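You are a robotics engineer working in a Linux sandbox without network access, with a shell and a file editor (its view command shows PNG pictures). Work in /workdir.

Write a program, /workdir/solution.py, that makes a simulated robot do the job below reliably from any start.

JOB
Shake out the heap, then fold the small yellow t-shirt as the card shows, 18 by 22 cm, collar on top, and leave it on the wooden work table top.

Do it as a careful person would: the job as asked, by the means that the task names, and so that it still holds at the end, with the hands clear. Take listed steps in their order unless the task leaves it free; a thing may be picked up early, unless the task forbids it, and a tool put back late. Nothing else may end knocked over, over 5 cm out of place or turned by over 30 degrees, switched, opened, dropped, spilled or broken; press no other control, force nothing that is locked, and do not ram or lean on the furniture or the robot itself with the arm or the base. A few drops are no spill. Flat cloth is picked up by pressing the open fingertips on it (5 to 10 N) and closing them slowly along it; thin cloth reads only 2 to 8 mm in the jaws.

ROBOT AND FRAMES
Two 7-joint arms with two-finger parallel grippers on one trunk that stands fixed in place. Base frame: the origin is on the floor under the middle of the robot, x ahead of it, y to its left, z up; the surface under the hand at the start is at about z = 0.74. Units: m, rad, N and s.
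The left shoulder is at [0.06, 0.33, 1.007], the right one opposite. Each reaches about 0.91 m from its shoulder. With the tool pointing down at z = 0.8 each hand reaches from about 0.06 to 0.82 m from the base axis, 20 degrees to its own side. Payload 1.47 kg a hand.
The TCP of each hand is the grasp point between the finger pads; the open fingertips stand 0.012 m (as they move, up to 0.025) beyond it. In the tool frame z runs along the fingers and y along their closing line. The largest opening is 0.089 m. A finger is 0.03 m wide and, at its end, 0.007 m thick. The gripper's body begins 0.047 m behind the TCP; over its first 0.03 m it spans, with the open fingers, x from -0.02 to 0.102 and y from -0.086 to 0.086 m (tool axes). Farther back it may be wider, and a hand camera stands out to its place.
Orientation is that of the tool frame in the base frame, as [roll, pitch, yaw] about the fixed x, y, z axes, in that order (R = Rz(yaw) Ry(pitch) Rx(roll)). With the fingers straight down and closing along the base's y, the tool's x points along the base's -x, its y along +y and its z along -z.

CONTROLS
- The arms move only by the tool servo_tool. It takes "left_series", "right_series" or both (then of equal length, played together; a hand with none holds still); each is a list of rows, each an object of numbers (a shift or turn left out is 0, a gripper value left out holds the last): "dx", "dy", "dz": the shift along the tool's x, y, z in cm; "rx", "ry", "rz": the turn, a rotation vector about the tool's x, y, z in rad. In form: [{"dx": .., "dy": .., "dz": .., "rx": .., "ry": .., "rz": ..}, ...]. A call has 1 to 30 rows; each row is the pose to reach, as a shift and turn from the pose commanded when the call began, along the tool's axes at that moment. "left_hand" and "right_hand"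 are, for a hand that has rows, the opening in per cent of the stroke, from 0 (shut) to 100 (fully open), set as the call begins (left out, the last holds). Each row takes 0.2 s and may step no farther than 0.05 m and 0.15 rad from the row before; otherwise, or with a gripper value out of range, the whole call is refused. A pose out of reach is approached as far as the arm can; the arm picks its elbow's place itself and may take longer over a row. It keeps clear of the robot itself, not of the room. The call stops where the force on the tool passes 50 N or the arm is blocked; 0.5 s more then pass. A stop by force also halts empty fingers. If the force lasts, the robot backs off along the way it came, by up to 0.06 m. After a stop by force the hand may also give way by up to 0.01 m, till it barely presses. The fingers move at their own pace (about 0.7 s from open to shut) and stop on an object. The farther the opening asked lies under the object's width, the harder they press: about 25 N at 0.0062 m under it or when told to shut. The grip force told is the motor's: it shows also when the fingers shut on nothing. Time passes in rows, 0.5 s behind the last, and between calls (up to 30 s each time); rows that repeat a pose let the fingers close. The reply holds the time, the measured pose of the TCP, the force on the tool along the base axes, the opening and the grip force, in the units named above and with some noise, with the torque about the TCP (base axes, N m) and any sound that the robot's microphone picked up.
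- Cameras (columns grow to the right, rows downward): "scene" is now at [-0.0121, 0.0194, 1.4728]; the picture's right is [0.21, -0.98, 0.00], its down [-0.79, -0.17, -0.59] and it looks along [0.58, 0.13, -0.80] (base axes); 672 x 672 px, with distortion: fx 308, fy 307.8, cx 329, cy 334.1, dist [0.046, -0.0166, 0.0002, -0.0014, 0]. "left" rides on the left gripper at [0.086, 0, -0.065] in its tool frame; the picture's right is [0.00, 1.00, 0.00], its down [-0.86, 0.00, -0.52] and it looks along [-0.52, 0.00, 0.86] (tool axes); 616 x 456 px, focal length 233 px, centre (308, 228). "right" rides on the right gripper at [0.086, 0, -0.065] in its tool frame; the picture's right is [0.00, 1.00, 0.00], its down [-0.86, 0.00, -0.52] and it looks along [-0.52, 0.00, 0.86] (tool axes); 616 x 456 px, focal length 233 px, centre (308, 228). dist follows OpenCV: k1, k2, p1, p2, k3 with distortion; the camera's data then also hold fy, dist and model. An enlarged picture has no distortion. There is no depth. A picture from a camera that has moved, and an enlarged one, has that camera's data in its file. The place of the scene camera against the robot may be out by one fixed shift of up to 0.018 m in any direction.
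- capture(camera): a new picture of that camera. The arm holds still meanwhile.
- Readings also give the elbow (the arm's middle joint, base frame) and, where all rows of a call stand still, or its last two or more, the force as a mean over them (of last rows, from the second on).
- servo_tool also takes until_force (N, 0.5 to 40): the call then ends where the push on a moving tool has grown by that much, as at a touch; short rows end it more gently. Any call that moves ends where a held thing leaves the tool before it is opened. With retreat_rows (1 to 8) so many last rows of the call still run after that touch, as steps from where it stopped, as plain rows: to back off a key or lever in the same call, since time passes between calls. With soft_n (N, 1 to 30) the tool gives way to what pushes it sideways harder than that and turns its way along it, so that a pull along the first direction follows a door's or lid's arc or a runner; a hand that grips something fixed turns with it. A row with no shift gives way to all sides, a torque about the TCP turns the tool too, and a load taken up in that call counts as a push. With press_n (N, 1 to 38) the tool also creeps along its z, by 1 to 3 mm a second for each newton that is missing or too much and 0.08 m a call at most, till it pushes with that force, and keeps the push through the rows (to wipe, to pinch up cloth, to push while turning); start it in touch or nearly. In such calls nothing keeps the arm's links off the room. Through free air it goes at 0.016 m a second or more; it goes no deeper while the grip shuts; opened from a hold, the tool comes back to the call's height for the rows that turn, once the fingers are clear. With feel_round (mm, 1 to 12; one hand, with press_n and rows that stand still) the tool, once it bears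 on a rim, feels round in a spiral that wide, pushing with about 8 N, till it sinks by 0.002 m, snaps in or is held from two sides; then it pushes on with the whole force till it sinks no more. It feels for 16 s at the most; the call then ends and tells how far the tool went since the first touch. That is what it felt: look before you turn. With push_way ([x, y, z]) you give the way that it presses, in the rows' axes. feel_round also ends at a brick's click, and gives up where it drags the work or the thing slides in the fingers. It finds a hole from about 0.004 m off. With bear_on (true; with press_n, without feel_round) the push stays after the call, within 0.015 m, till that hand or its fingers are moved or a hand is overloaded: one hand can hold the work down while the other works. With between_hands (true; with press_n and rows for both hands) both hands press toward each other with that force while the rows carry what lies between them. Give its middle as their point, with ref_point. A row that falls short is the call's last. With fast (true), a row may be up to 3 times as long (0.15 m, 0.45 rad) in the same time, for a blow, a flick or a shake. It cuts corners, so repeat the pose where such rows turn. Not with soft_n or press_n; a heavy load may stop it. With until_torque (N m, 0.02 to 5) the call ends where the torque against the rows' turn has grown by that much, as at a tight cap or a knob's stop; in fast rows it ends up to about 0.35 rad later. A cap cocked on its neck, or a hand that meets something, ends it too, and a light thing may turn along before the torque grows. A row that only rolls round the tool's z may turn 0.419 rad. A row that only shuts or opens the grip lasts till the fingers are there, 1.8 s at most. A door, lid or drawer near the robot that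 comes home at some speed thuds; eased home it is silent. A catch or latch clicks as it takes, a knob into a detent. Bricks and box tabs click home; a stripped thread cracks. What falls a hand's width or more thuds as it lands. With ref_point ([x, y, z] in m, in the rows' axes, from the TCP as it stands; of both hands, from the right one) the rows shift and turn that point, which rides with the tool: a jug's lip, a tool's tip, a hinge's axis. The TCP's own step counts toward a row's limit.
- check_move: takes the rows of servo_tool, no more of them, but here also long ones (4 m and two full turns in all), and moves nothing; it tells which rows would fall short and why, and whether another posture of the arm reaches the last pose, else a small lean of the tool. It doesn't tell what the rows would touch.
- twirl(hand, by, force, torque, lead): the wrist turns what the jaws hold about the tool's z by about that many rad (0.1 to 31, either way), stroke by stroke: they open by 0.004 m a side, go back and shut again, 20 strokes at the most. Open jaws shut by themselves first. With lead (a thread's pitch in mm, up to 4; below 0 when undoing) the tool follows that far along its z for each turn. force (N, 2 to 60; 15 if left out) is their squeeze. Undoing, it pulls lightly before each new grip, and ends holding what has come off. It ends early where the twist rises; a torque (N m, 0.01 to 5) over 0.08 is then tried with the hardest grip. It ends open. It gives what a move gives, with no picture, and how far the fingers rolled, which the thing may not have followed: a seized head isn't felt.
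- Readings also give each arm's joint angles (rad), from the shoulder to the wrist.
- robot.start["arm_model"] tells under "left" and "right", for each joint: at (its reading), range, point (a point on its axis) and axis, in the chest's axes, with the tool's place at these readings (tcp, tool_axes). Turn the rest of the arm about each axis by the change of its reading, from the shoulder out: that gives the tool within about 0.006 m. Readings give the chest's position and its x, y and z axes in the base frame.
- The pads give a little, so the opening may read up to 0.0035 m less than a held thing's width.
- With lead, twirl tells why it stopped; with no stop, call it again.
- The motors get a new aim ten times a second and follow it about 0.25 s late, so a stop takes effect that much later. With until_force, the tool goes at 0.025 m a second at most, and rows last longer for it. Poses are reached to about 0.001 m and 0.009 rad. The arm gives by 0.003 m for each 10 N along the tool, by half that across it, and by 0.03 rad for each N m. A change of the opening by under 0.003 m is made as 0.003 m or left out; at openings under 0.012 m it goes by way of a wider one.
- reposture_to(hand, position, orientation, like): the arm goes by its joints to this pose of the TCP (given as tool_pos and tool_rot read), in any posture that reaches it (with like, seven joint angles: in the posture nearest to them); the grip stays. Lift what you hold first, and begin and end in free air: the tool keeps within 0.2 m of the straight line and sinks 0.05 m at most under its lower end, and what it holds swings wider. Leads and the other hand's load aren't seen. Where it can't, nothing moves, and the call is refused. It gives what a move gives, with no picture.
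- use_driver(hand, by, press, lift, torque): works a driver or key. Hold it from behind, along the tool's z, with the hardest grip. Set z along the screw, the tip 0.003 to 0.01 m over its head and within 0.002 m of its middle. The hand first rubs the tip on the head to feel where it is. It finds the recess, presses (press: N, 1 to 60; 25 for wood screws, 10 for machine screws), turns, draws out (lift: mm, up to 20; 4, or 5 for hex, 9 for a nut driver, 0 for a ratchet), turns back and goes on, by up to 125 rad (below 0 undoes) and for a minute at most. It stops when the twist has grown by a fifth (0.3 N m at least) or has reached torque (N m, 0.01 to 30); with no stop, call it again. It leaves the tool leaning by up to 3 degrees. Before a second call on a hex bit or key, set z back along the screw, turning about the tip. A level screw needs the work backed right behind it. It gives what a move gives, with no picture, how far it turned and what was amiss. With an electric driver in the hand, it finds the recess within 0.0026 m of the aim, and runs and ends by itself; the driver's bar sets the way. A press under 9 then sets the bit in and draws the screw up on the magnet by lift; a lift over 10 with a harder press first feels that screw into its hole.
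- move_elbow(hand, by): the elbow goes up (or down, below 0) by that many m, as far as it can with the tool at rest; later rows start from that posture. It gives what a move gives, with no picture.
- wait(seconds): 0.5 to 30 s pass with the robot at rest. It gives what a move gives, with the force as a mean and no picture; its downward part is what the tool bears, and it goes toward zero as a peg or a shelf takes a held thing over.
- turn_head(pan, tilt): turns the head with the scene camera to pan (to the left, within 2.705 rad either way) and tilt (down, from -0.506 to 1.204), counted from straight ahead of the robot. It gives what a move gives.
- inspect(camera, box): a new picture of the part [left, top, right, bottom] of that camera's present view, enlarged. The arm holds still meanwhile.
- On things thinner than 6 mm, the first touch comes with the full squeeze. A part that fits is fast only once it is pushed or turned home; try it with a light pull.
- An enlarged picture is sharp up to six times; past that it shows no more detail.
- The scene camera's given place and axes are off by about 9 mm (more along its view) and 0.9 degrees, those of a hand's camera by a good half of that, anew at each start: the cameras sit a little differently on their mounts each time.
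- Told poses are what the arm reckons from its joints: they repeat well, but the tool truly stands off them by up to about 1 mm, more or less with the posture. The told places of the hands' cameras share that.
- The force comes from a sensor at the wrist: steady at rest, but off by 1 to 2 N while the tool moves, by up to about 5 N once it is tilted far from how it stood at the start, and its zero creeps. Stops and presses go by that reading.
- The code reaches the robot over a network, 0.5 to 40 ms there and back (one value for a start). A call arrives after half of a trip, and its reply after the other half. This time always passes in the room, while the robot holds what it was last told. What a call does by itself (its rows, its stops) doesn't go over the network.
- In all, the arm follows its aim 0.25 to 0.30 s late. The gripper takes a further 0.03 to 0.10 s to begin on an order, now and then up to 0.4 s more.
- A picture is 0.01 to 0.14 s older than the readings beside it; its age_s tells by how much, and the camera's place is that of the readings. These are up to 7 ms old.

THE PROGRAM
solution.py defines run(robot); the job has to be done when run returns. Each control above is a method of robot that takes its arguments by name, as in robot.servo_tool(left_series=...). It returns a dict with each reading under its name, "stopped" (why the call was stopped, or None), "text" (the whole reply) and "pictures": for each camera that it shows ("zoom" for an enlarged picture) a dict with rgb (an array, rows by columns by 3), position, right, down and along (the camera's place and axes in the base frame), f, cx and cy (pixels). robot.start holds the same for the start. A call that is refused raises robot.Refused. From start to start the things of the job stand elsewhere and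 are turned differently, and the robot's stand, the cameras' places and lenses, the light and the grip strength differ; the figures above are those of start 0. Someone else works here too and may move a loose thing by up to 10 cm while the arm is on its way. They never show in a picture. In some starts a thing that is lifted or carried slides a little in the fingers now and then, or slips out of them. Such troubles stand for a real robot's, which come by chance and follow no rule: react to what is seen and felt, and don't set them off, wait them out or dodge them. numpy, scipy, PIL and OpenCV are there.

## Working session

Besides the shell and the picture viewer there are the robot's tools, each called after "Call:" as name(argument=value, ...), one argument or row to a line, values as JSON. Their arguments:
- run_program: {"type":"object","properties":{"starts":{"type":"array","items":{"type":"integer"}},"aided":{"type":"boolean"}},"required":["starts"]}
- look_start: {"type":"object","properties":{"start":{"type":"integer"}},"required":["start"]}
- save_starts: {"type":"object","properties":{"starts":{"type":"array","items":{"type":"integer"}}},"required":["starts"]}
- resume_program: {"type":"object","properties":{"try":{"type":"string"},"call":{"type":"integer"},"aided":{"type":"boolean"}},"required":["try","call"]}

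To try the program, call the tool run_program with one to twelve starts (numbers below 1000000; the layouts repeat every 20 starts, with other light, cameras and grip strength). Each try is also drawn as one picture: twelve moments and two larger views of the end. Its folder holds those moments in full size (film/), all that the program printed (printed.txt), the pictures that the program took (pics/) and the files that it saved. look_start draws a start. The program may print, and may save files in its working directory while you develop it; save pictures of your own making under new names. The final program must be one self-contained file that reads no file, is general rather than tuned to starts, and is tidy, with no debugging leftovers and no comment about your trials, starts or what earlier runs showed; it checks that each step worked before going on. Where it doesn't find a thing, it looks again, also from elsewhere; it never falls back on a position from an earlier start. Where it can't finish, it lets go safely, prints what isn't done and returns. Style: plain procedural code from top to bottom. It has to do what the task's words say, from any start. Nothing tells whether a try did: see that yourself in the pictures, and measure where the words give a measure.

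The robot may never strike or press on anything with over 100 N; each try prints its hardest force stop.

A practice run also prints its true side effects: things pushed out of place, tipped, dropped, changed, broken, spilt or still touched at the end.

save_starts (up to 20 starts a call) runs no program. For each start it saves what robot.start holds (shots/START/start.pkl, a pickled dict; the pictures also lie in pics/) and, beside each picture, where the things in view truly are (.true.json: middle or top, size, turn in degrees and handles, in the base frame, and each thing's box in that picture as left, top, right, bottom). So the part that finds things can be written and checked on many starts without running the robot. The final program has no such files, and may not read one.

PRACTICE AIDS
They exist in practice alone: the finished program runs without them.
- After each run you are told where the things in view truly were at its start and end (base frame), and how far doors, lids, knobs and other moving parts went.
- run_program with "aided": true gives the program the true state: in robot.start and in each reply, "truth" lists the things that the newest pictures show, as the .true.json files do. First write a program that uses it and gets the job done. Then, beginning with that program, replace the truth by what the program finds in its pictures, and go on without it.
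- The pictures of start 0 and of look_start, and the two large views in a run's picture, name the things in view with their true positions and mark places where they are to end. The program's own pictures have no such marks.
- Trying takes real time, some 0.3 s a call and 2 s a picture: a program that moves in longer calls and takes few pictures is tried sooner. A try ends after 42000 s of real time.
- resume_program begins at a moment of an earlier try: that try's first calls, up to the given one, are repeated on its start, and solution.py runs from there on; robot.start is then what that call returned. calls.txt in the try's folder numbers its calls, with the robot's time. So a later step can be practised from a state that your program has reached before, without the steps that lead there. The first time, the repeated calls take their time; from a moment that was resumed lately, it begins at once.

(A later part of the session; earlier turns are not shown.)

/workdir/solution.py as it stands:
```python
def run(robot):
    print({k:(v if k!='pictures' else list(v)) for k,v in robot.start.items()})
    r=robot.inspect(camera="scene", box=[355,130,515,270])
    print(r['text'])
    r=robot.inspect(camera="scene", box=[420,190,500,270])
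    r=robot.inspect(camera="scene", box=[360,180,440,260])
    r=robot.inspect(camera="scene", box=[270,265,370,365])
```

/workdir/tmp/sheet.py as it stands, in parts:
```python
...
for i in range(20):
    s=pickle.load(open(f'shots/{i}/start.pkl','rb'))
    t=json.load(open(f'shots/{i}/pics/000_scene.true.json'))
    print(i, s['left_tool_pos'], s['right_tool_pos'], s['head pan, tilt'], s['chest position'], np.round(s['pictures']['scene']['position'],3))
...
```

View /workdir/tmp/sheet0.png

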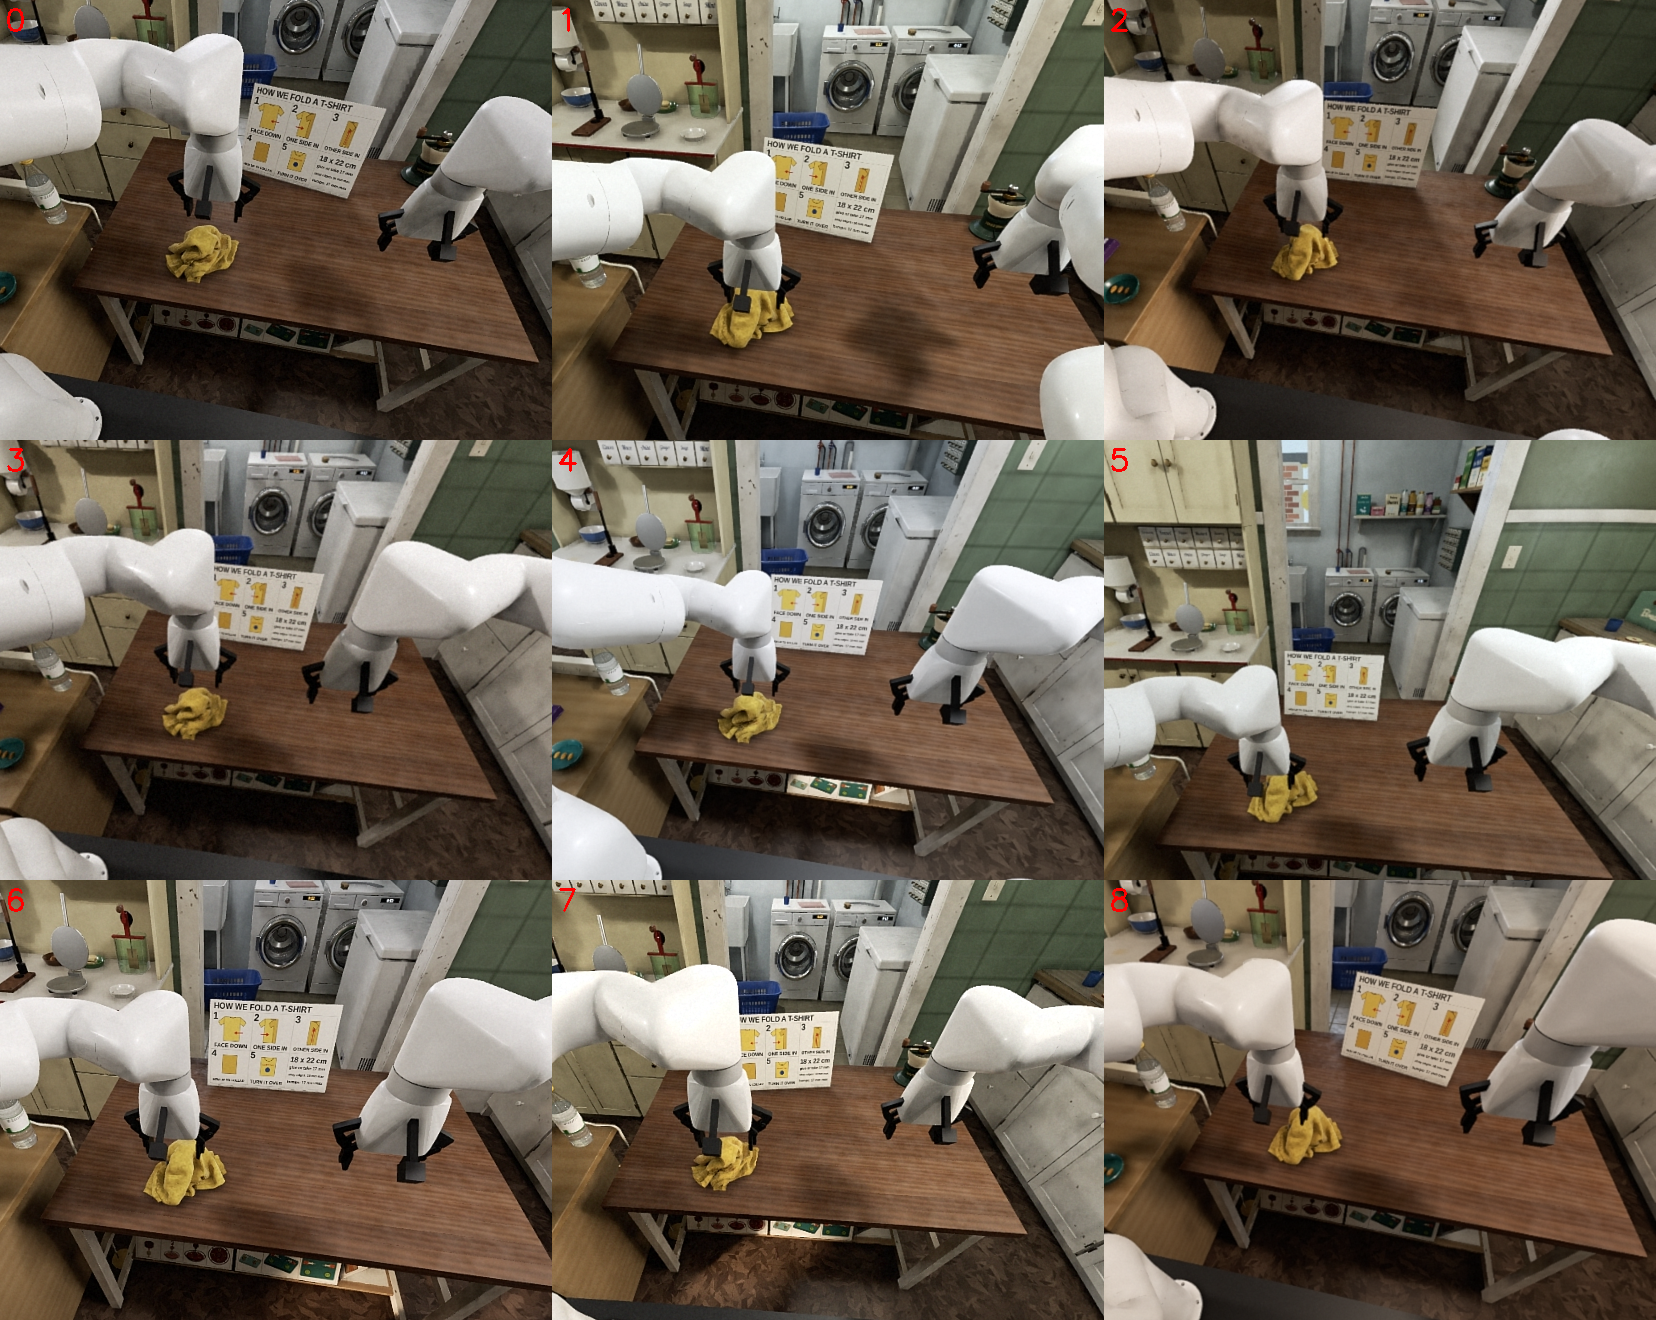

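View /workdir/tmp/sheet1.png

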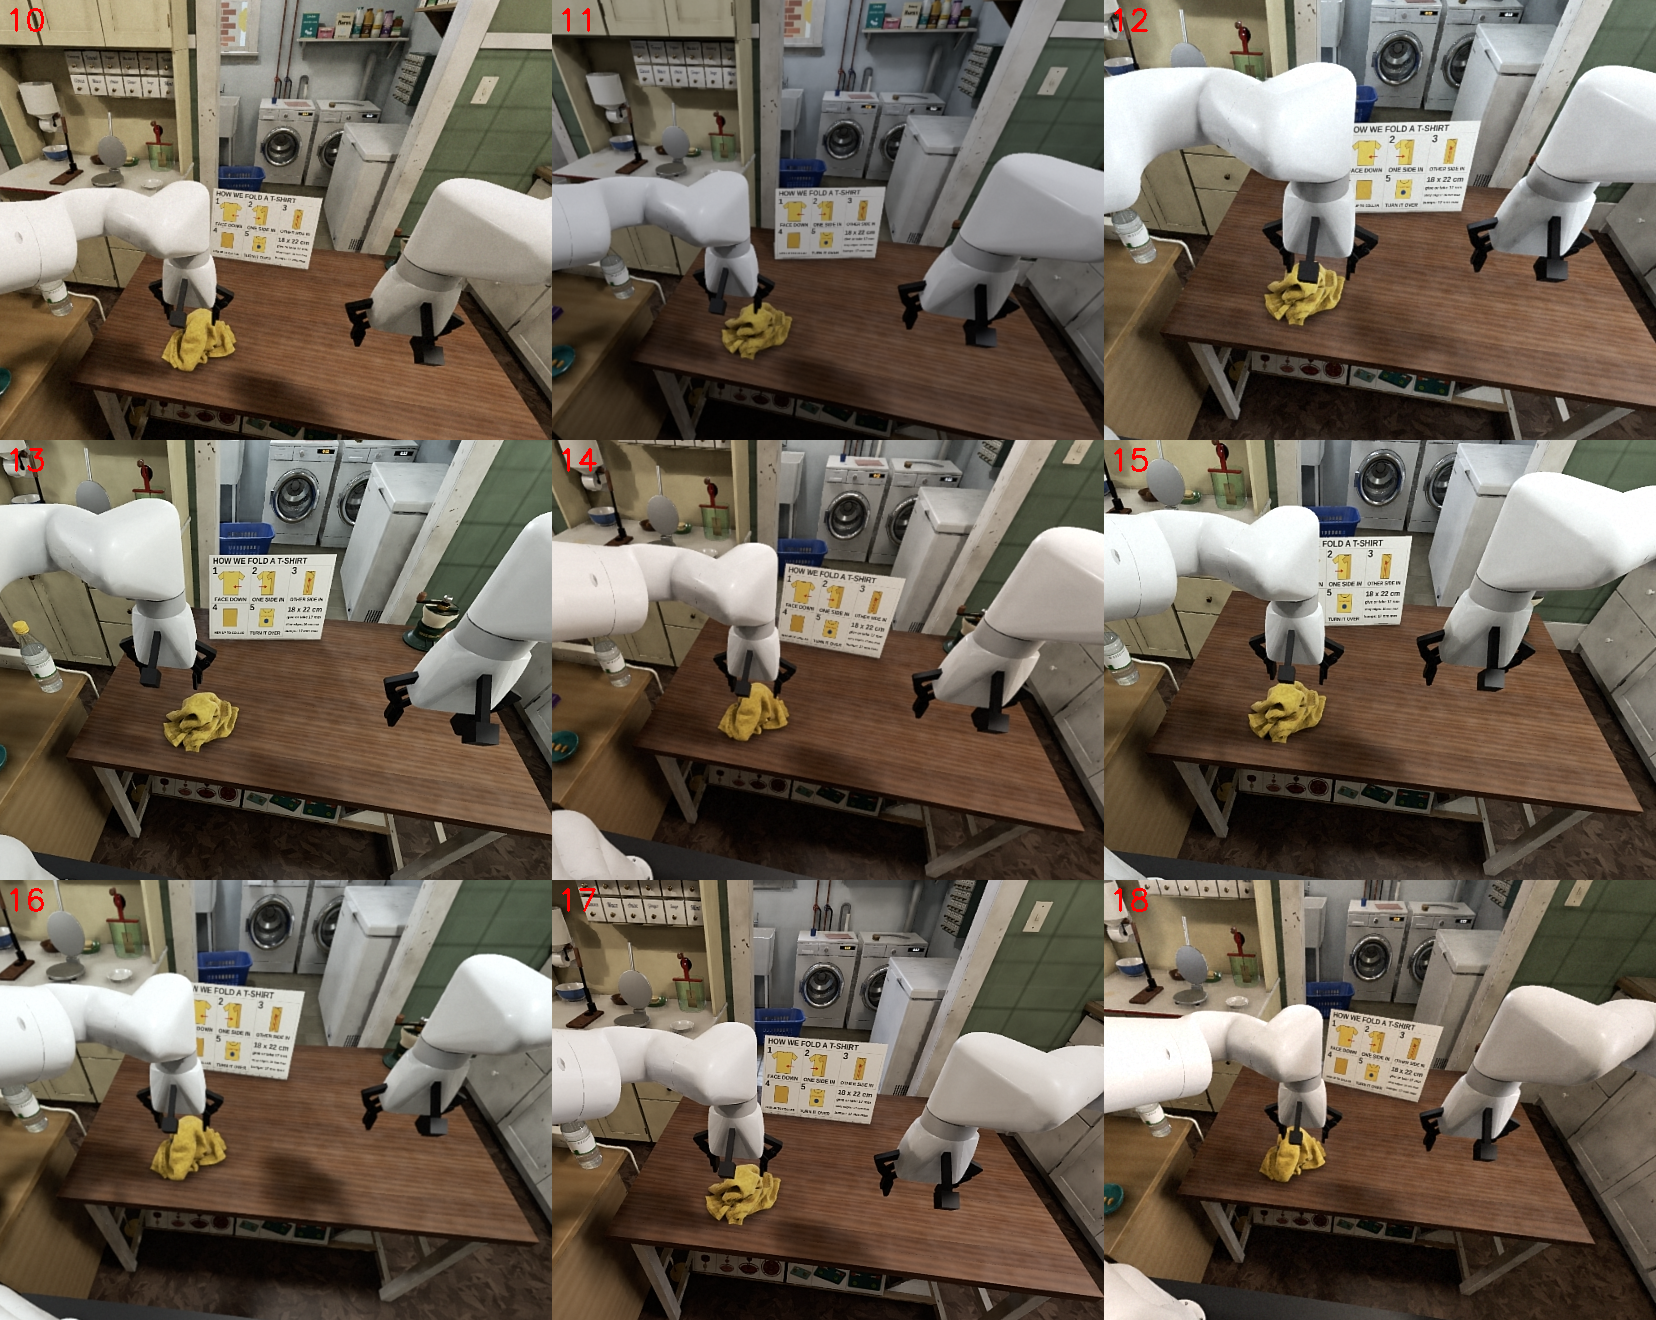

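```bash
cd /workdir; which gcc g++ cc clang; python3 -m pip list 2>/dev/null | head -30; mkdir -p dev; cat > dev/lib.py <<'E'
import time
import numpy as np
import cv2
from scipy.spatial.transform import Rotation as Rot

HANDS = ("left", "right")
S = {}


def keep(reply):
    S["last"] = reply
    return reply


def pos(hand):
    return np.array(S["last"][hand + "_tool_pos"], float)


def rot(hand):
    return Rot.from_euler("xyz", S["last"][hand + "_tool_rot"]).as_matrix()


def down(yaw=0.0, lean=0.0, toward=0.0):
    """Fingers down, turned by yaw about the vertical, tips leaning by lean toward the heading toward."""
    axis = np.array([np.sin(toward), -np.cos(toward), 0.0])
    return Rot.from_rotvec(axis * lean).as_matrix() @ Rot.from_euler("z", yaw).as_matrix() @ np.diag([-1.0, 1.0, -1.0])


def row(p0, R0, p, R):
    d = R0.T @ (np.asarray(p) - p0) * 100
    r = Rot.from_matrix(R0.T @ R).as_rotvec()
    return dict(zip(("dx", "dy", "dz", "rx", "ry", "rz"), (round(float(v), 4) for v in (*d, *r))))


def play(paths, grips=None, **options):
    n = len(next(iter(paths.values())))
    for i in range(0, n, 30):
        args = dict(options)
        for hand, path in paths.items():
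            p0, R0 = pos(hand), rot(hand)
            args[hand + "_series"] = [row(p0, R0, p, R) for p, R in path[i:i + 30]]
            if grips and hand in grips:
                args[hand + "_hand"] = grips[hand]
        t = time.time()
        reply = keep(S["robot"].servo_tool(**args))
        if S.get("verbose"):
            print("servo", min(30, n - i), "rows", round(time.time() - t, 1), "s real; t", reply["time"], reply["stopped"], list(reply.get("pictures", {})))
        if reply["stopped"]:
            break
    return reply


def line(p0, R0, p1, R1, n):
    turn = Rot.from_matrix(R0.T @ R1).as_rotvec()
    return [(p0 + (np.asarray(p1) - p0) * k / n, R0 @ Rot.from_rotvec(turn * k / n).as_matrix()) for k in range(1, n + 1)]


def move(goals, step=0.045, turn=0.135, grips=None, hold=0, **options):
    n = 1
    goals = {h: (np.asarray(p, float), rot(h) if R is None else R) for h, (p, R) in goals.items()}
    for h, (p, R) in goals.items():
        n = max(n, np.linalg.norm(p - pos(h)) / step, Rot.from_matrix(rot(h).T @ R).magnitude() / turn)
    n = int(np.ceil(n))
    return play({h: line(pos(h), rot(h), p, R, n) + [(p, R)] * hold for h, (p, R) in goals.items()}, grips, **options)


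def grip(grips, rows=1, **options):
    return play({h: [(pos(h), rot(h))] * rows for h in grips}, grips, **options)


def report(tag=""):
    r = S["last"]
    print(tag, "t", r["time"], *[f"| {h} {r[h+'_tool_pos']} F {r[h+'_wrist_force']} w {r[h+'_grip_width']} g {r[h+'_grasp_force']}" for h in HANDS], r["stopped"])
    for t in r.get("truth", []):
        if "shirt" in t["name"]:
            print("   truth", {k: v for k, v in t.items() if k != "name"})


def cap(camera):
    return keep(S["robot"].capture(camera=camera))["pictures"][camera]


def zoom(camera, box):
    return keep(S["robot"].inspect(camera=camera, box=[int(b) for b in box]))["pictures"]["zoom"]
E
cat > dev/mk.sh <<'E'
#!/bin/bash
cat /workdir/dev/lib.py - > /workdir/solution.py
E
chmod +x dev/mk.sh
dev/mk.sh <<'E'

def run(robot):
    S.update(robot=robot, last=robot.start, verbose=True)
    r = move({"left": ([0.575, 0.15, 0.92], down()), "right": ([0.45, -0.4, 1.05], down())})
    print(r["text"]); print(r.keys())
    move({"left": ([0.575, 0.15, 0.82], down())})
    report()
    grip({"left": 0})
    report()
    move({"left": ([0.55, 0.12, 1.3], down())})
    report()
    t = time.time(); cap("scene"); print(time.time() - t)
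    report()
    keep(robot.wait(seconds=1))
    report()
    print(S["last"]["text"])
E
```

```text
which: no gcc in (/usr/local/sbin:/usr/local/bin:/usr/sbin:/usr/bin:/sbin:/bin)
which: no g++ in (/usr/local/sbin:/usr/local/bin:/usr/sbin:/usr/bin:/sbin:/bin)
which: no cc in (/usr/local/sbin:/usr/local/bin:/usr/sbin:/usr/bin:/sbin:/bin)
which: no clang in (/usr/local/sbin:/usr/local/bin:/usr/sbin:/usr/bin:/sbin:/bin)
```

Call:
run_program(
  starts=[0],
  aided=true,
)

```text
start 0: the program crashed; ended at 8 s after 5 calls; force stops 0; side effects: fair tee is still touched; picture: runs/003_start0/film.png
truly, at the start (base frame, m): wooden work table top top [0.805, -0.105, 0.74], turned -90.0 degrees; small yellow t-shirt middle [0.579, 0.152, 0.774], its own corners (two of the hem, then the upper outer ends) [[0.648, 0.152, 0.742], [0.591, 0.152, 0.741], [0.55, 0.246, 0.741], [0.638, 0.07, 0.745]], the middle of its top edge [0.488, 0.157, 0.741], 21% lying open
truly, at the end (base frame, m): wooden work table top top [0.805, -0.105, 0.74], turned -90.0 degrees; small yellow t-shirt middle [0.561, 0.123, 1.134], its own corners (two of the hem, then the upper outer ends) [[0.614, 0.157, 1.064], [0.581, 0.126, 1.104], [0.512, 0.16, 1.051], [0.643, 0.104, 0.99]], the middle of its top edge [0.481, 0.09, 1.06], 14% lying open
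', 'left_grip_width', 'left_grasp_force', 'left_joint angles', 'left_elbow', 'right_tool_pos', 'right_tool_rot', 'right_wrist_force', 'right_torque', 'right_grip_width', 'right_grasp_force', 'right_joint angles', 'right_elbow', "left joints allow a turn about the tool's z of", "right joints allow a turn about the tool's z of", 'chest position', 'chest axes', 'head pan, tilt', 'truth', 'pictures'])
servo 3 rows 9.7 s real; t 2.7 None []
 t 2.7 | left [0.5745, 0.1503, 0.8202] F [0.0, -0.5, 0.3] w 0.0888 g 0.1 | right [0.45, -0.4001, 1.0503] F [-0.1, -0.1, 0.2] w 0.0888 g 0.1 None
   truth {'centre': [0.578, 0.15, 0.772], 'corners': [[0.589, 0.26, 0.749], [0.477, 0.176, 0.742], [0.654, 0.049, 0.746], [0.686, 0.132, 0.752]], 'top_z': 0.853, 'own_corners': [[0.648, 0.152, 0.742], [0.591, 0.152, 0.741], [0.55, 0.246, 0.741], [0.638, 0.07, 0.745]], 'lies_open': 0.21, 'neck': [0.488, 0.157, 0.741]}
servo 1 rows 58.7 s real; t 5.3 None []
 t 5.3 | left [0.5741, 0.1508, 0.8198] F [0.2, -0.1, 0.1] w 0.008 g 21.2 | right [0.4501, -0.4001, 1.0503] F [0.0, 0.0, 0.1] w 0.0888 g 0.1 None
   truth {'centre': [0.578, 0.146, 0.77], 'corners': [[0.551, 0.256, 0.746], [0.476, 0.177, 0.742], [0.654, 0.049, 0.746], [0.686, 0.131, 0.753]], 'top_z': 0.852, 'own_corners': [[0.648, 0.152, 0.742], [0.593, 0.151, 0.741], [0.55, 0.243, 0.741], [0.638, 0.07, 0.745]], 'lies_open': 0.2, 'neck': [0.486, 0.158, 0.742]}
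servo 11 rows 86.7 s real; t 8.0 None []
 t 8.0 | left [0.5514, 0.1251, 1.2216] F [-0.2, -0.5, -0.6] w 0.008 g 20.7 | right [0.4501, -0.4002, 1.0503] F [0.1, 0.1, 0.0] w 0.0888 g 0.2 None
   truth {'centre': [0.561, 0.122, 1.135], 'corners': [[0.475, 0.171, 1.139], [0.47, 0.102, 1.073], [0.595, 0.057, 1.014], [0.663, 0.146, 1.064]], 'top_z': 1.253, 'own_corners': [[0.616, 0.156, 1.064], [0.581, 0.125, 1.104], [0.511, 0.161, 1.051], [0.64, 0.105, 0.99]], 'lies_open': 0.14, 'neck': [0.481, 0.09, 1.061]}
3.661177635192871
Traceback (most recent call last):
  File "solution.py", line 97, in run
    report()
    ~~~~~~^^
  File "solution.py", line 73, in report
    print(tag, "t", r["time"], *[f"| {h} {r[h+'_tool_pos']} F {r[h+'_wrist_force']} w {r[h+'_grip_width']} g {r[h+'_grasp_force']}" for h in HANDS], r["stopped"])
                    ~^^^^^^^^
KeyError: 'time'
```

```bash
cd /workdir; ls runs runs/*; cat runs/003_start0/calls.txt; cat runs/003_start0/printed.txt | head -60
```

```text
runs:
001_start0
003_start0

runs/001_start0:
calls.txt
film
film.png
pics
printed.txt
solution.py

runs/003_start0:
calls.txt
film
film.png
pics
printed.txt
solution.py
1 1.6 s servo_tool
2 2.7 s servo_tool
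3 5.3 s servo_tool
4 8.0 s servo_tool
5 8.1 s capture
servo 5 rows 4.8 s real; t 1.6 None []
time: 1.6
left_tool_pos: [0.5754, 0.1499, 0.9202]
left_tool_rot: [-3.14, -0.002, -3.138]
left_wrist_force: [-0.4, 0.1, 0.8]
left_torque: [-0.04, -0.07, 0.0]
left_grip_width: 0.0888
left_grasp_force: 0.0
left_joint angles: [0.363, 0.295, -0.03, 1.803, 0.012, 1.045, -2.812]
left_elbow: [0.1872, 0.284, 1.2721]
right_tool_pos: [0.4501, -0.4, 1.0505]
right_tool_rot: [3.14, 0.002, -3.14]
right_wrist_force: [0.2, 0.5, -0.1]
right_torque: [-0.06, 0.04, -0.01]
right_grip_width: 0.0888
right_grasp_force: 0.2
right_joint angles: [1.148, -0.663, -0.993, 2.058, -0.543, 1.496, -2.831]
right_elbow: [0.0349, -0.4919, 1.256]
left joints allow a turn about the tool's z of: [0.175, -6.283]
right joints allow a turn about the tool's z of: [6.283, -0.698]
chest position: [0.0, -0.0, 1.0069]
chest axes: [[1.0, 0.0, 0.0], [0.0, 1.0, 0.0], [0.0, 0.0, 1.0]]
head pan, tilt: [0.213, 0.934]
dict_keys(['stopped', 'text', 'time', 'left_tool_pos', 'left_tool_rot', 'left_wrist_force', 'left_torque', 'left_grip_width', 'left_grasp_force', 'left_joint angles', 'left_elbow', 'right_tool_pos', 'right_tool_rot', 'right_wrist_force', 'right_torque', 'right_grip_width', 'right_grasp_force', 'right_joint angles', 'right_elbow', "left joints allow a turn about the tool's z of", "right joints allow a turn about the tool's z of", 'chest position', 'chest axes', 'head pan, tilt', 'truth', 'pictures'])
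servo 3 rows 9.7 s real; t 2.7 None []
 t 2.7 | left [0.5745, 0.1503, 0.8202] F [0.0, -0.5, 0.3] w 0.0888 g 0.1 | right [0.45, -0.4001, 1.0503] F [-0.1, -0.1, 0.2] w 0.0888 g 0.1 None
   truth {'centre': [0.578, 0.15, 0.772], 'corners': [[0.589, 0.26, 0.749], [0.477, 0.176, 0.742], [0.654, 0.049, 0.746], [0.686, 0.132, 0.752]], 'top_z': 0.853, 'own_corners': [[0.648, 0.152, 0.742], [0.591, 0.152, 0.741], [0.55, 0.246, 0.741], [0.638, 0.07, 0.745]], 'lies_open': 0.21, 'neck': [0.488, 0.157, 0.741]}
servo 1 rows 58.7 s real; t 5.3 None []
 t 5.3 | left [0.5741, 0.1508, 0.8198] F [0.2, -0.1, 0.1] w 0.008 g 21.2 | right [0.4501, -0.4001, 1.0503] F [0.0, 0.0, 0.1] w 0.0888 g 0.1 None
   truth {'centre': [0.578, 0.146, 0.77], 'corners': [[0.551, 0.256, 0.746], [0.476, 0.177, 0.742], [0.654, 0.049, 0.746], [0.686, 0.131, 0.753]], 'top_z': 0.852, 'own_corners': [[0.648, 0.152, 0.742], [0.593, 0.151, 0.741], [0.55, 0.243, 0.741], [0.638, 0.07, 0.745]], 'lies_open': 0.2, 'neck': [0.486, 0.158, 0.742]}
servo 11 rows 86.7 s real; t 8.0 None []
 t 8.0 | left [0.5514, 0.1251, 1.2216] F [-0.2, -0.5, -0.6] w 0.008 g 20.7 | right [0.4501, -0.4002, 1.0503] F [0.1, 0.1, 0.0] w 0.0888 g 0.2 None
   truth {'centre': [0.561, 0.122, 1.135], 'corners': [[0.475, 0.171, 1.139], [0.47, 0.102, 1.073], [0.595, 0.057, 1.014], [0.663, 0.146, 1.064]], 'top_z': 1.253, 'own_corners': [[0.616, 0.156, 1.064], [0.581, 0.125, 1.104], [0.511, 0.161, 1.051], [0.64, 0.105, 0.99]], 'lies_open': 0.14, 'neck': [0.481, 0.09, 1.061]}
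3.661177635192871
Traceback (most recent call last):
  File "solution.py", line 97, in run
    report()
    ~~~~~~^^
  File "solution.py", line 73, in report
    print(tag, "t", r["time"], *[f"| {h} {r[h+'_tool_pos']} F {r[h+'_wrist_force']} w {r[h+'_grip_width']} g {r[h+'_grasp_force']}" for h in HANDS], r["stopped"])
                    ~^^^^^^^^
KeyError: 'time'
```

View /workdir/runs/003_start0/film.png

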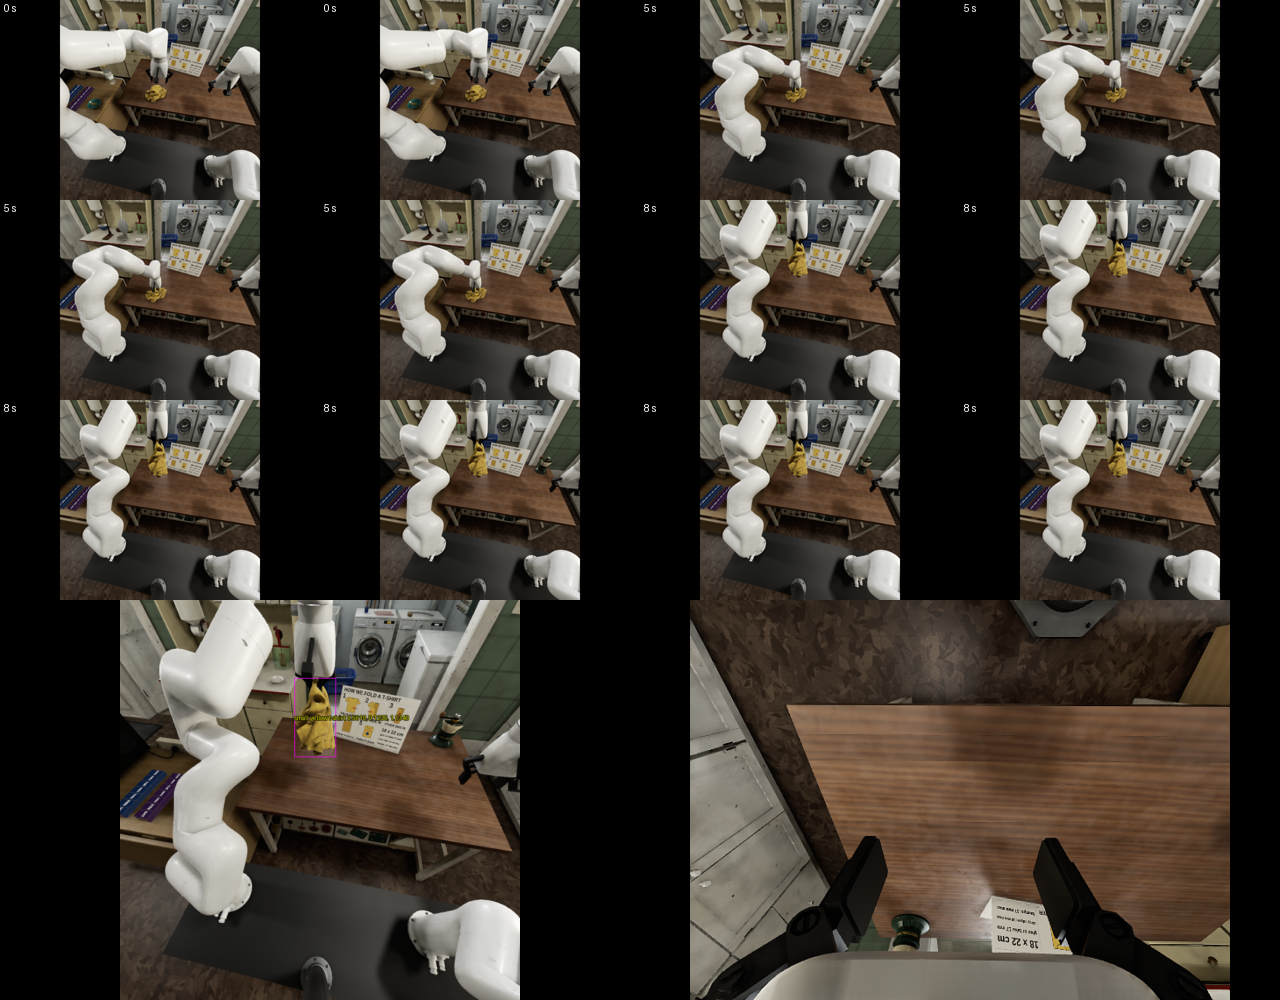

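```bash
cd /workdir; cat > dev/vis.py <<'E'
import json, numpy as np, cv2
def load(path):
    d=json.load(open(path.replace('.png','.json')))
    d={k:(np.array(v) if isinstance(v,list) else v) for k,v in d.items()}
    d['rgb']=cv2.imread(path)[...,::-1].copy()
    return d
def project(pic,P):
    P=np.asarray(P,float)-pic['position']
    z=P@pic['along']; z=np.where(z>1e-3,z,1e-3)
    x=P@pic['right']/z; y=P@pic['down']/z
    if pic.get('dist') is not None:
        k1,k2,p1,p2,k3=pic['dist']; r=np.minimum(x*x+y*y,3); g=1+k1*r+k2*r*r+k3*r**3
        x,y=x*g+2*p1*x*y+p2*(r+2*x*x), y*g+p1*(r+2*y*y)+2*p2*x*y
    return np.stack([x*pic['f']+pic['cx'], y*pic.get('fy',pic['f'])+pic['cy']],-1)
def top(pic,x0=0.35,x1=1.0,y0=-0.45,y1=0.45,res=0.001,z=0.742):
    xs=np.arange(x1,x0,-res); ys=np.arange(y1,y0,-res)
    X,Y=np.meshgrid(xs,ys,indexing='ij')
    uv=project(pic,np.stack([X,Y,np.full_like(X,z)],-1)).astype(np.float32)
    return cv2.remap(pic['rgb'],uv[...,0],uv[...,1],cv2.INTER_LINEAR)
def grid(im,x1=1.0,y1=0.45,res=0.001,step=0.05):
    im=im.copy()
    for x in np.arange(np.floor(x1/step)*step,x1-im.shape[0]*res,-step):
        r=int(round((x1-x)/res)); cv2.line(im,(0,r),(12,r),(0,255,255),1); cv2.putText(im,'%.2f'%x,(14,r+4),0,0.35,(0,255,255),1)
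        for y in np.arange(np.floor(y1/step)*step,y1-im.shape[1]*res,-step):
            c=int(round((y1-y)/res)); cv2.circle(im,(c,r),1,(0,255,255),-1)
    for y in np.arange(np.floor(y1/step)*step,y1-im.shape[1]*res,-step):
        c=int(round((y1-y)/res)); cv2.putText(im,'%.2f'%y,(c-14,12),0,0.35,(0,255,255),1)
    return im
def save(p,im): cv2.imwrite(p,np.ascontiguousarray(im[...,::-1]))
def tile(ims,cols,size=None,labels=None):
    if size: ims=[cv2.resize(i,(size,int(size*i.shape[0]/i.shape[1])),interpolation=cv2.INTER_AREA) for i in ims]
    h=max(i.shape[0] for i in ims); w=max(i.shape[1] for i in ims)
    out=np.zeros((h*((len(ims)+cols-1)//cols),w*cols,3),np.uint8)
    for k,i in enumerate(ims):
        r,c=divmod(k,cols); out[r*h:r*h+i.shape[0],c*w:c*w+i.shape[1]]=i
        if labels: cv2.putText(out,str(labels[k]),(c*w+4,r*h+h-8),0,0.5,(0,255,0),1)
    return out
E
cat > dev/kin.py <<'E'
import pickle, numpy as np
from scipy.spatial.transform import Rotation as Rot
ST=pickle.load(open('/workdir/shots/0/start.pkl','rb')); AM=ST['arm_model']; CH=np.array([0,0,1.007])
def fk(h,q):
    m=AM[h]; R=np.eye(3); t=np.zeros(3); pts=[]; axs=[]
    for i in range(7):
        a=np.array(m['axis'][i]); p=np.array(m['point'][i])
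        pts.append(R@p+t+CH); axs.append(R@a)
        Q=Rot.from_rotvec(a*(q[i]-m['at'][i])).as_matrix()
        t=t+R@(p-Q@p); R=R@Q
    return R@np.array(m['tcp'])+t+CH, R@np.array(m['tool_axes']).T, np.array(pts), np.array(axs)
def ik(h,q,p,R,it=30):
    q=np.array(q,float); lo,hi=np.array(AM[h]['range']).T
    for _ in range(it):
        P,Q,pts,axs=fk(h,q)
        e=np.r_[p-P,0.3*Rot.from_matrix(R@Q.T).as_rotvec()]
        if np.linalg.norm(e)<2e-4: break
        J=np.vstack([np.cross(axs,P-pts).T,0.3*axs.T])
        q=np.clip(q+np.clip(J.T@np.linalg.solve(J@J.T+1e-4*np.eye(6),e),-.2,.2),lo+.06,hi-.06)
    return q,np.linalg.norm(e)
E
python3 - <<'E'
import sys; sys.path.insert(0,'dev')
from vis import *
from kin import *
import pickle, json
ims=[]
for i in (0,13,1,8):
    s=pickle.load(open(f'shots/{i}/start.pkl','rb'))
    t=json.load(open(f'shots/{i}/pics/000_scene.true.json'))['things'][1]
    im=top(s['pictures']['left'],0.42,0.75,0,0.32,0.0006)
    for k,p in enumerate(t['own_corners']+[t['neck']]):
        c=(int((0.32-p[1])/0.0006),int((0.75-p[0])/0.0006)); cv2.circle(im,c,4,(255,0,0),-1); cv2.putText(im,'HHSSN'[k],c,0,0.6,(255,255,255),1)
    ims.append(grid(im,0.75,0.32,0.0006))
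save('tmp/a.png',tile(ims,2))
print(fk('left',[0.363, 0.295, -0.03, 1.803, 0.012, 1.045, -2.812])[:2])
print(fk('right',[1.148, -0.663, -0.993, 2.058, -0.543, 1.496, -2.831])[:2])
for i in range(20):
    s=pickle.load(open(f'shots/{i}/start.pkl','rb')); print(i,s['left_joint angles'],s['right_joint angles'],s['left_tool_rot'],s['right_tool_rot'], s['pictures']['scene']['f'], s['pictures']['left']['f'])
E
```

```text
(array([0.57540541, 0.14954388, 0.91984602]), array([[-1.00000072, -0.00128318, -0.00181738],
       [-0.00128115,  1.00000149, -0.00107232],
       [ 0.001819  , -0.00107192, -0.9999981 ]]))
(array([ 0.45034256, -0.40012521,  1.05060593]), array([[-0.99999563, -0.00115323,  0.00275577],
       [-0.00115024,  0.99999879,  0.00108863],
       [-0.00275702,  0.00108537, -0.99999566]]))
0 [0.483, -0.079, 0.049, 1.899, 0.003, 1.323, -2.609] [1.401, -0.473, -1.176, 2.129, -0.461, 1.243, -2.716] [-3.141, 0.0, -3.14] [-3.142, 0.0, -3.142] 308.0 232.9
1 [0.55, -0.108, -0.051, 2.105, -0.007, 1.145, -2.639] [-1.805, -0.475, 1.524, 1.866, 0.49, 1.328, 2.731] [-3.142, 0.0, -3.14] [-3.141, 0.004, 3.138] 344.2 232.9
2 [0.859, -0.155, -0.349, 2.049, -0.056, 1.241, -2.611] [1.401, -0.548, -1.194, 2.15, -0.534, 1.258, -2.695] [3.141, 0.0, -3.142] [3.142, 0.0, 3.14] 274.6 232.9
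3 [0.719, -0.124, -0.201, 1.946, -0.026, 1.316, -2.615] [1.445, -0.497, -0.855, 2.086, -0.374, 1.407, -2.421] [-3.141, 0.0, 3.141] [3.14, 0.001, 3.138] 275.0 232.9
4 [0.271, 0.051, 0.197, 1.958, -0.01, 1.134, -2.67] [1.531, -0.819, -0.972, 2.182, -0.646, 1.518, -2.356] [3.141, 0.0, 3.142] [-3.141, -0.005, 3.142] 275.5 232.9
5 [0.689, -0.194, -0.23, 2.175, -0.047, 1.157, -2.66] [1.377, -0.586, -0.784, 2.08, -0.403, 1.504, -2.429] [3.142, 0.0, -3.141] [-3.142, 0.001, 3.141] 276.1 232.9
6 [0.698, -0.182, -0.223, 2.107, -0.042, 1.21, -2.648] [1.384, -0.592, -0.808, 2.142, -0.419, 1.445, -2.416] [-3.14, 0.0, -3.142] [3.142, 0.002, 3.14] 343.6 232.9
7 [0.738, -0.269, -0.086, 1.995, -0.023, 1.414, -2.482] [1.18, -0.398, -0.944, 2.059, -0.328, 1.335, -2.787] [-3.141, 0.0, 3.141] [-3.141, 0.0, 3.142] 281.2 232.9
8 [0.681, -0.258, -0.25, 2.182, -0.068, 1.21, -2.679] [1.374, -0.635, -0.771, 2.086, -0.426, 1.545, -2.421] [-3.141, 0.0, 3.141] [3.141, 0.0, -3.142] 302.1 232.9
9 [0.679, -0.26, -0.251, 2.208, -0.07, 1.185, -2.681] [1.506, -0.812, -0.901, 2.084, -0.606, 1.627, -2.388] [-3.142, 0.002, -3.141] [-3.142, 0.0, 3.142] 298.7 232.9
10 [0.705, -0.183, -0.222, 2.044, -0.042, 1.276, -2.644] [1.356, -0.62, -0.773, 2.107, -0.419, 1.511, -2.428] [3.142, 0.0, 3.14] [3.141, 0.002, 3.14] 297.1 232.9
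11 [0.689, -0.237, -0.243, 2.128, -0.058, 1.246, -2.667] [1.377, -0.625, -0.773, 2.079, -0.422, 1.543, -2.419] [-3.14, -0.002, -3.14] [-3.14, 0.002, 3.14] 287.6 232.9
12 [0.737, -0.243, -0.07, 1.993, -0.017, 1.391, -2.47] [1.689, -0.733, -1.016, 2.012, -0.606, 1.574, -2.328] [3.141, 0.0, -3.141] [-3.14, -0.002, 3.14] 334.1 232.9
13 [1.157, -0.33, -0.635, 2.03, -0.197, 1.384, -2.557] [1.297, -0.752, -0.717, 2.152, -0.468, 1.6, -2.424] [3.142, 0.0, -3.142] [-3.14, 0.002, 3.14] 315.4 232.9
14 [0.71, -0.138, -0.208, 2.04, -0.03, 1.237, -2.625] [1.332, -0.689, -0.744, 2.128, -0.447, 1.559, -2.424] [-3.141, 0.0, -3.141] [-3.142, 0.002, -3.138] 290.5 232.9
15 [0.482, -0.07, 0.054, 1.951, 0.005, 1.26, -2.606] [1.431, -0.499, -0.819, 2.012, -0.36, 1.491, -2.435] [3.142, -0.002, -3.14] [3.141, 0.0, 3.142] 332.4 232.9
16 [0.403, -0.07, 0.03, 2.04, 0.002, 1.169, -2.709] [1.22, -0.358, -0.965, 2.068, -0.3, 1.297, -2.77] [3.141, 0.002, -3.142] [3.14, -0.002, 3.14] 311.2 232.9
17 [0.813, -0.15, -0.311, 2.077, -0.049, 1.208, -2.62] [1.389, -0.567, -0.845, 2.208, -0.426, 1.354, -2.416] [-3.142, 0.0, -3.141] [3.141, 0.0, -3.141] 312.5 232.9
18 [0.48, -0.066, 0.056, 1.991, 0.003, 1.216, -2.608] [1.363, -0.613, -0.78, 2.114, -0.417, 1.497, -2.426] [3.141, 0.0, -3.142] [3.14, 0.0, 3.142] 281.0 232.9
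19 [0.716, -0.14, -0.206, 1.977, -0.03, 1.302, -2.623] [1.311, -0.712, -0.768, 2.227, -0.475, 1.482, -2.417] [3.142, 0.0, 3.141] [-3.14, 0.0, 3.141] 310.7 232.9
```

View /workdir/tmp/a.png

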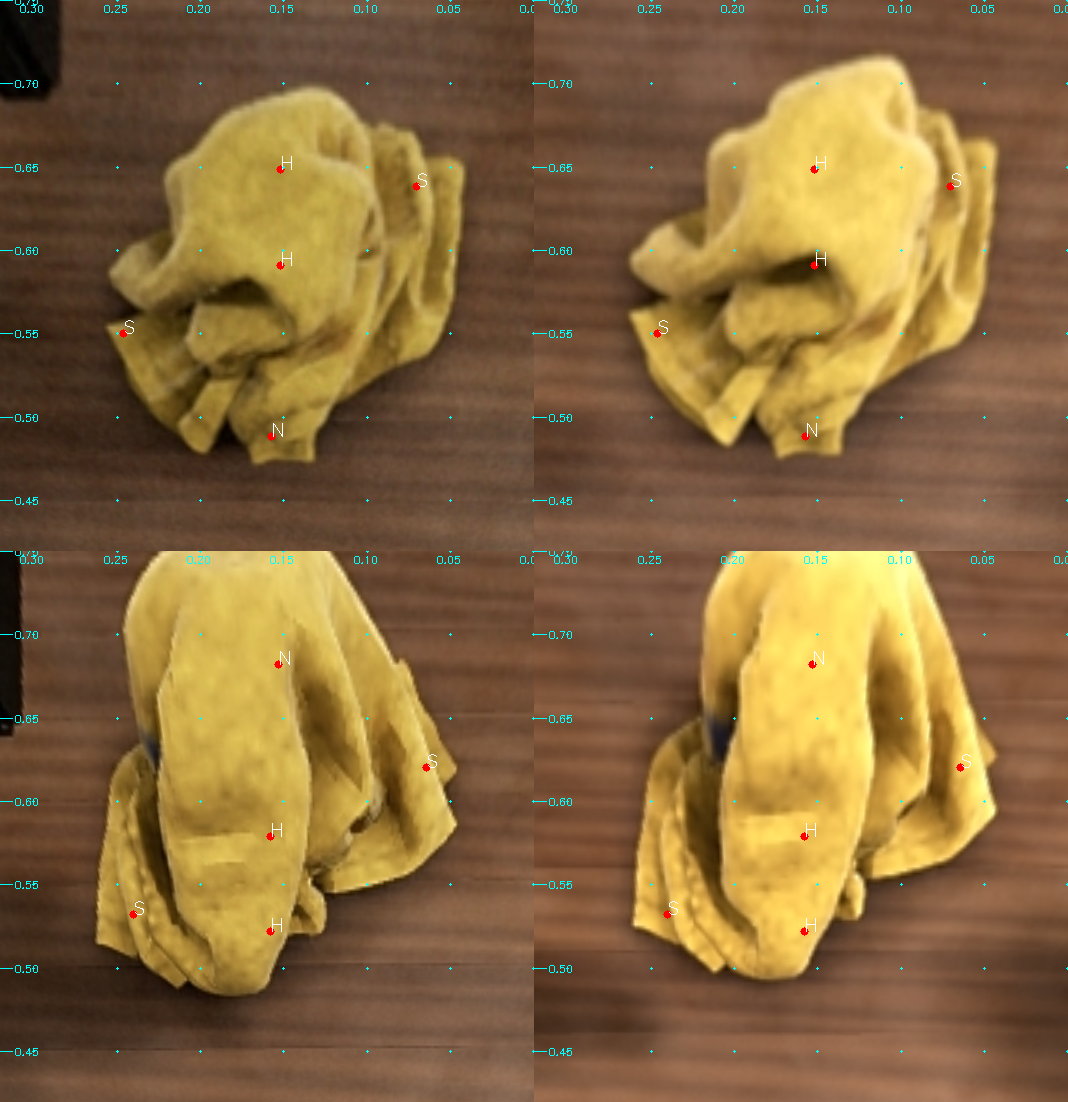

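```bash
cd /workdir; python3 - <<'E'
import re,pickle
s=open('dev/lib.py').read()
s=s.replace('''    return keep(S["robot"].capture(camera=camera))["pictures"][camera]''','''    return S["robot"].capture(camera=camera)["pictures"][camera]''')
s=s.replace('''    return keep(S["robot"].inspect(camera=camera, box=[int(b) for b in box]))["pictures"]["zoom"]''','''    return S["robot"].inspect(camera=camera, box=[int(b) for b in box])["pictures"]["zoom"]''')
s=s.replace('''{k: v for k, v in t.items() if k != "name"}''','''{k: v for k, v in t.items() if k not in ("name", "corners")}''')
keys={tuple(pickle.load(open(f'shots/{i}/start.pkl','rb'))['head pan, tilt']):i for i in range(20)}
s+=f'''

KEYS = {keys}


def which(robot):
    k = np.array(robot.start["head pan, tilt"])
    return min(KEYS.items(), key=lambda e: np.abs(np.array(e[0]) - k).sum())[1]


def truth():
    return [t for t in S["last"]["truth"] if "shirt" in t["name"]][0]


def rpy(R):
    return [float(a) for a in Rot.from_matrix(R).as_euler("xyz")]


def project(pic, P):
    P = np.asarray(P, float) - pic["position"]
    z = np.maximum(P @ pic["along"], 1e-3)
    x, y = P @ pic["right"] / z, P @ pic["down"] / z
    if pic.get("dist") is not None:
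        k1, k2, p1, p2, k3 = pic["dist"]
        r = np.minimum(x * x + y * y, 3)
        g = 1 + k1 * r + k2 * r * r + k3 * r ** 3
        x, y = x * g + 2 * p1 * x * y + p2 * (r + 2 * x * x), y * g + p1 * (r + 2 * y * y) + 2 * p2 * x * y
    return np.stack([x * pic["f"] + pic["cx"], y * pic.get("fy", pic["f"]) + pic["cy"]], -1)


def shot(centre, half):
    pic = S["scene"]
    c = project(pic, centre)
    h = half * pic["f"] / ((np.array(centre) - pic["position"]) @ pic["along"])
    return zoom("scene", np.clip([c[0] - h, c[1] - h, c[0] + h, c[1] + h], 0, 672))


def ready(robot):
    for h, s in (("left", 1), ("right", -1)):
        keep(robot.reposture_to(hand=h, position=[0.5, 0.22 * s, 1.0], orientation=rpy(down(np.pi)), like=[0.25, -0.1, 0, 2.0, 0, 1.2, 0.25]))
        print(h, S["last"]["time"], S["last"][h + "_joint angles"])
    keep(robot.turn_head(pan=0.0, tilt=0.75))
    S["scene"] = cap("scene")
'''
open('dev/lib.py','w').write(s)
E
dev/mk.sh <<'E'

def calib(robot):
    for h in HANDS: cap(h)
    move({"right": ([0.55, -0.3, 0.79], down(np.pi))}); report()
    for o in (100, 75, 50, 30, 15, 0):
        move({"right": ([0.55, -0.3, 0.775], down(np.pi))}, grips={"right": o}, hold=3); report("above")
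        r = grip({"right": o}, rows=6, press_n=6); report("pressed %d" % o)
        r = grip({"right": o}, rows=3, press_n=6); report("pressed %d" % o)
        if o in (100, 50, 0): cap("right")
    print(r["text"])
    move({"right": ([0.55, -0.3, 0.775], down(np.pi))}, grips={"right": 50}, hold=3); report("above")
    grip({"right": 50}, rows=1, press_n=7); report("1 row press")
    grip({"right": 50}, rows=5, press_n=7); report("5 row press")
    grip({"right": 0}, rows=5, press_n=7); report("close 5 row press")
    grip({"right": 50}, rows=3); report("open 3 row")
    move({"right": ([0.55, -0.3, 1.0], down(np.pi))}); report()
    for h, s in (("left", 1), ("right", -1)):
        for p, lean in (([0.85, 0.15, 0.765], 0.7), ([0.80, 0.22, 0.765], 0.4), ([0.8, 0.16, 1.2], 1.0), ([0.33, 0.16, 1.2], 0.0), ([0.33, 0.23, 1.15], 0.5), ([0.45, -0.2, 0.765], 0.0)):
            q = np.array(p) * [1, s, 1]
            print(h, q, lean, robot.check_move(**{h + "_series": [row(pos(h), rot(h), q, down(np.pi, lean, 0))]})["text"])


def sleeves(robot, opening, steps, yaw, drag):
    t = [t for t in robot.start["truth"] if "shirt" in t["name"]][0]
    tips = sorted(t["own_corners"][2:], key=lambda p: -p[1])
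    goals = {}
    for h, s, p in zip(HANDS, (1, -1), tips):
        goals[h] = (np.array([p[0], p[1] - 0.005 * s, 0.80]), down(np.pi + s * yaw, 0.25, -s * np.pi / 2))
    move({h: (p + [0, 0, 0.1], R) for h, (p, R) in goals.items()}, grips={h: opening for h in HANDS}); report("over")
    move({h: (p - [0, 0, 0.02], R) for h, (p, R) in goals.items()}); report("near")
    grip({h: opening for h in HANDS}, rows=5, press_n=7); report("pressed")
    for h in HANDS: cap(h)
    for k in range(steps):
        grip({h: opening * (steps - 1 - k) / steps for h in HANDS}, rows=3, press_n=7); report("closing")
    for h in HANDS: cap(h)
    move({h: ([0.55, 0.1 + 0.15 * s, 1.15], down(np.pi + s * yaw, 0.25, -s * np.pi / 2)) for h, s in zip(HANDS, (1, -1))}); report("up")
    shot([0.55, 0.1, 1.0], 0.33)
    half = 0.18
    while half < 0.3:
        move({h: ([0.5, half * s + 0.05, 1.15], down(np.pi + s * yaw, 0.25, -s * np.pi / 2)) for h, s in zip(HANDS, (1, -1))}, hold=1); report("half %.3f" % half)
        f = (S["last"]["left_wrist_force"][1] - S["last"]["right_wrist_force"][1]) / 2
        if abs(f) > 1.5 or min(S["last"][h + "_grip_width"] for h in HANDS) < 0.0005: break
        half += 0.015
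    shot([0.5, 0.05, 1.0], 0.33)
    half -= 0.005
    R = {h: rot(h) for h in HANDS}
    def at(x, z, yc=0.05, lean=0.0):
        return {h: (np.array([x, yc + half * s, z]), down(0, lean, 0) @ np.diag([-1.0, 1, -1]) @ R[h]) for h, s in zip(HANDS, (1, -1))}
    way = [at(0.5, 1.15), at(0.5, 1.05), at(0.5, 1.15), at(0.5, 1.15), at(0.5, 1.05), at(0.5, 1.15), at(0.5, 1.15)]
    play({h: [w[h] for w in way] for h in HANDS}, fast=True); report("shaken")
    shot([0.5, 0.05, 1.0], 0.33)
    move(at(0.36, 1.15, 0)); report("back")
    move(at(0.36, 0.86, 0)); report("low")
    move(at(0.80, 0.79, 0, 0.5), step=drag); report("dragged")
    shot([0.6, 0.0, 0.75], 0.36)
    move(at(0.82, 0.77, 0, 0.5)); 
    grip({h: 50 for h in HANDS}, rows=3); report("open")
    move(at(0.82, 0.85, 0, 0.5))
    move({h: ([0.55, 0.4 * s, 1.1], down(np.pi)) for h, s in zip(HANDS, (1, -1))}); report("away")
    shot([0.62, 0.0, 0.75], 0.33)
    for h in HANDS: cap(h)


def run(robot):
    S.update(robot=robot, last=robot.start, verbose=True)
    n = which(robot)
    print("start", n, time.strftime("%H:%M:%S"))
    ready(robot)
    if n == 1: calib(robot)
    if n == 3: sleeves(robot, 50, 1, 0, 0.04)
    if n == 4: sleeves(robot, 70, 3, np.pi / 2, 0.04)
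    if n == 2: sleeves(robot, 50, 2, 0, 0.04)
    print("end", time.strftime("%H:%M:%S"))
E
```

```text
(no output)
```

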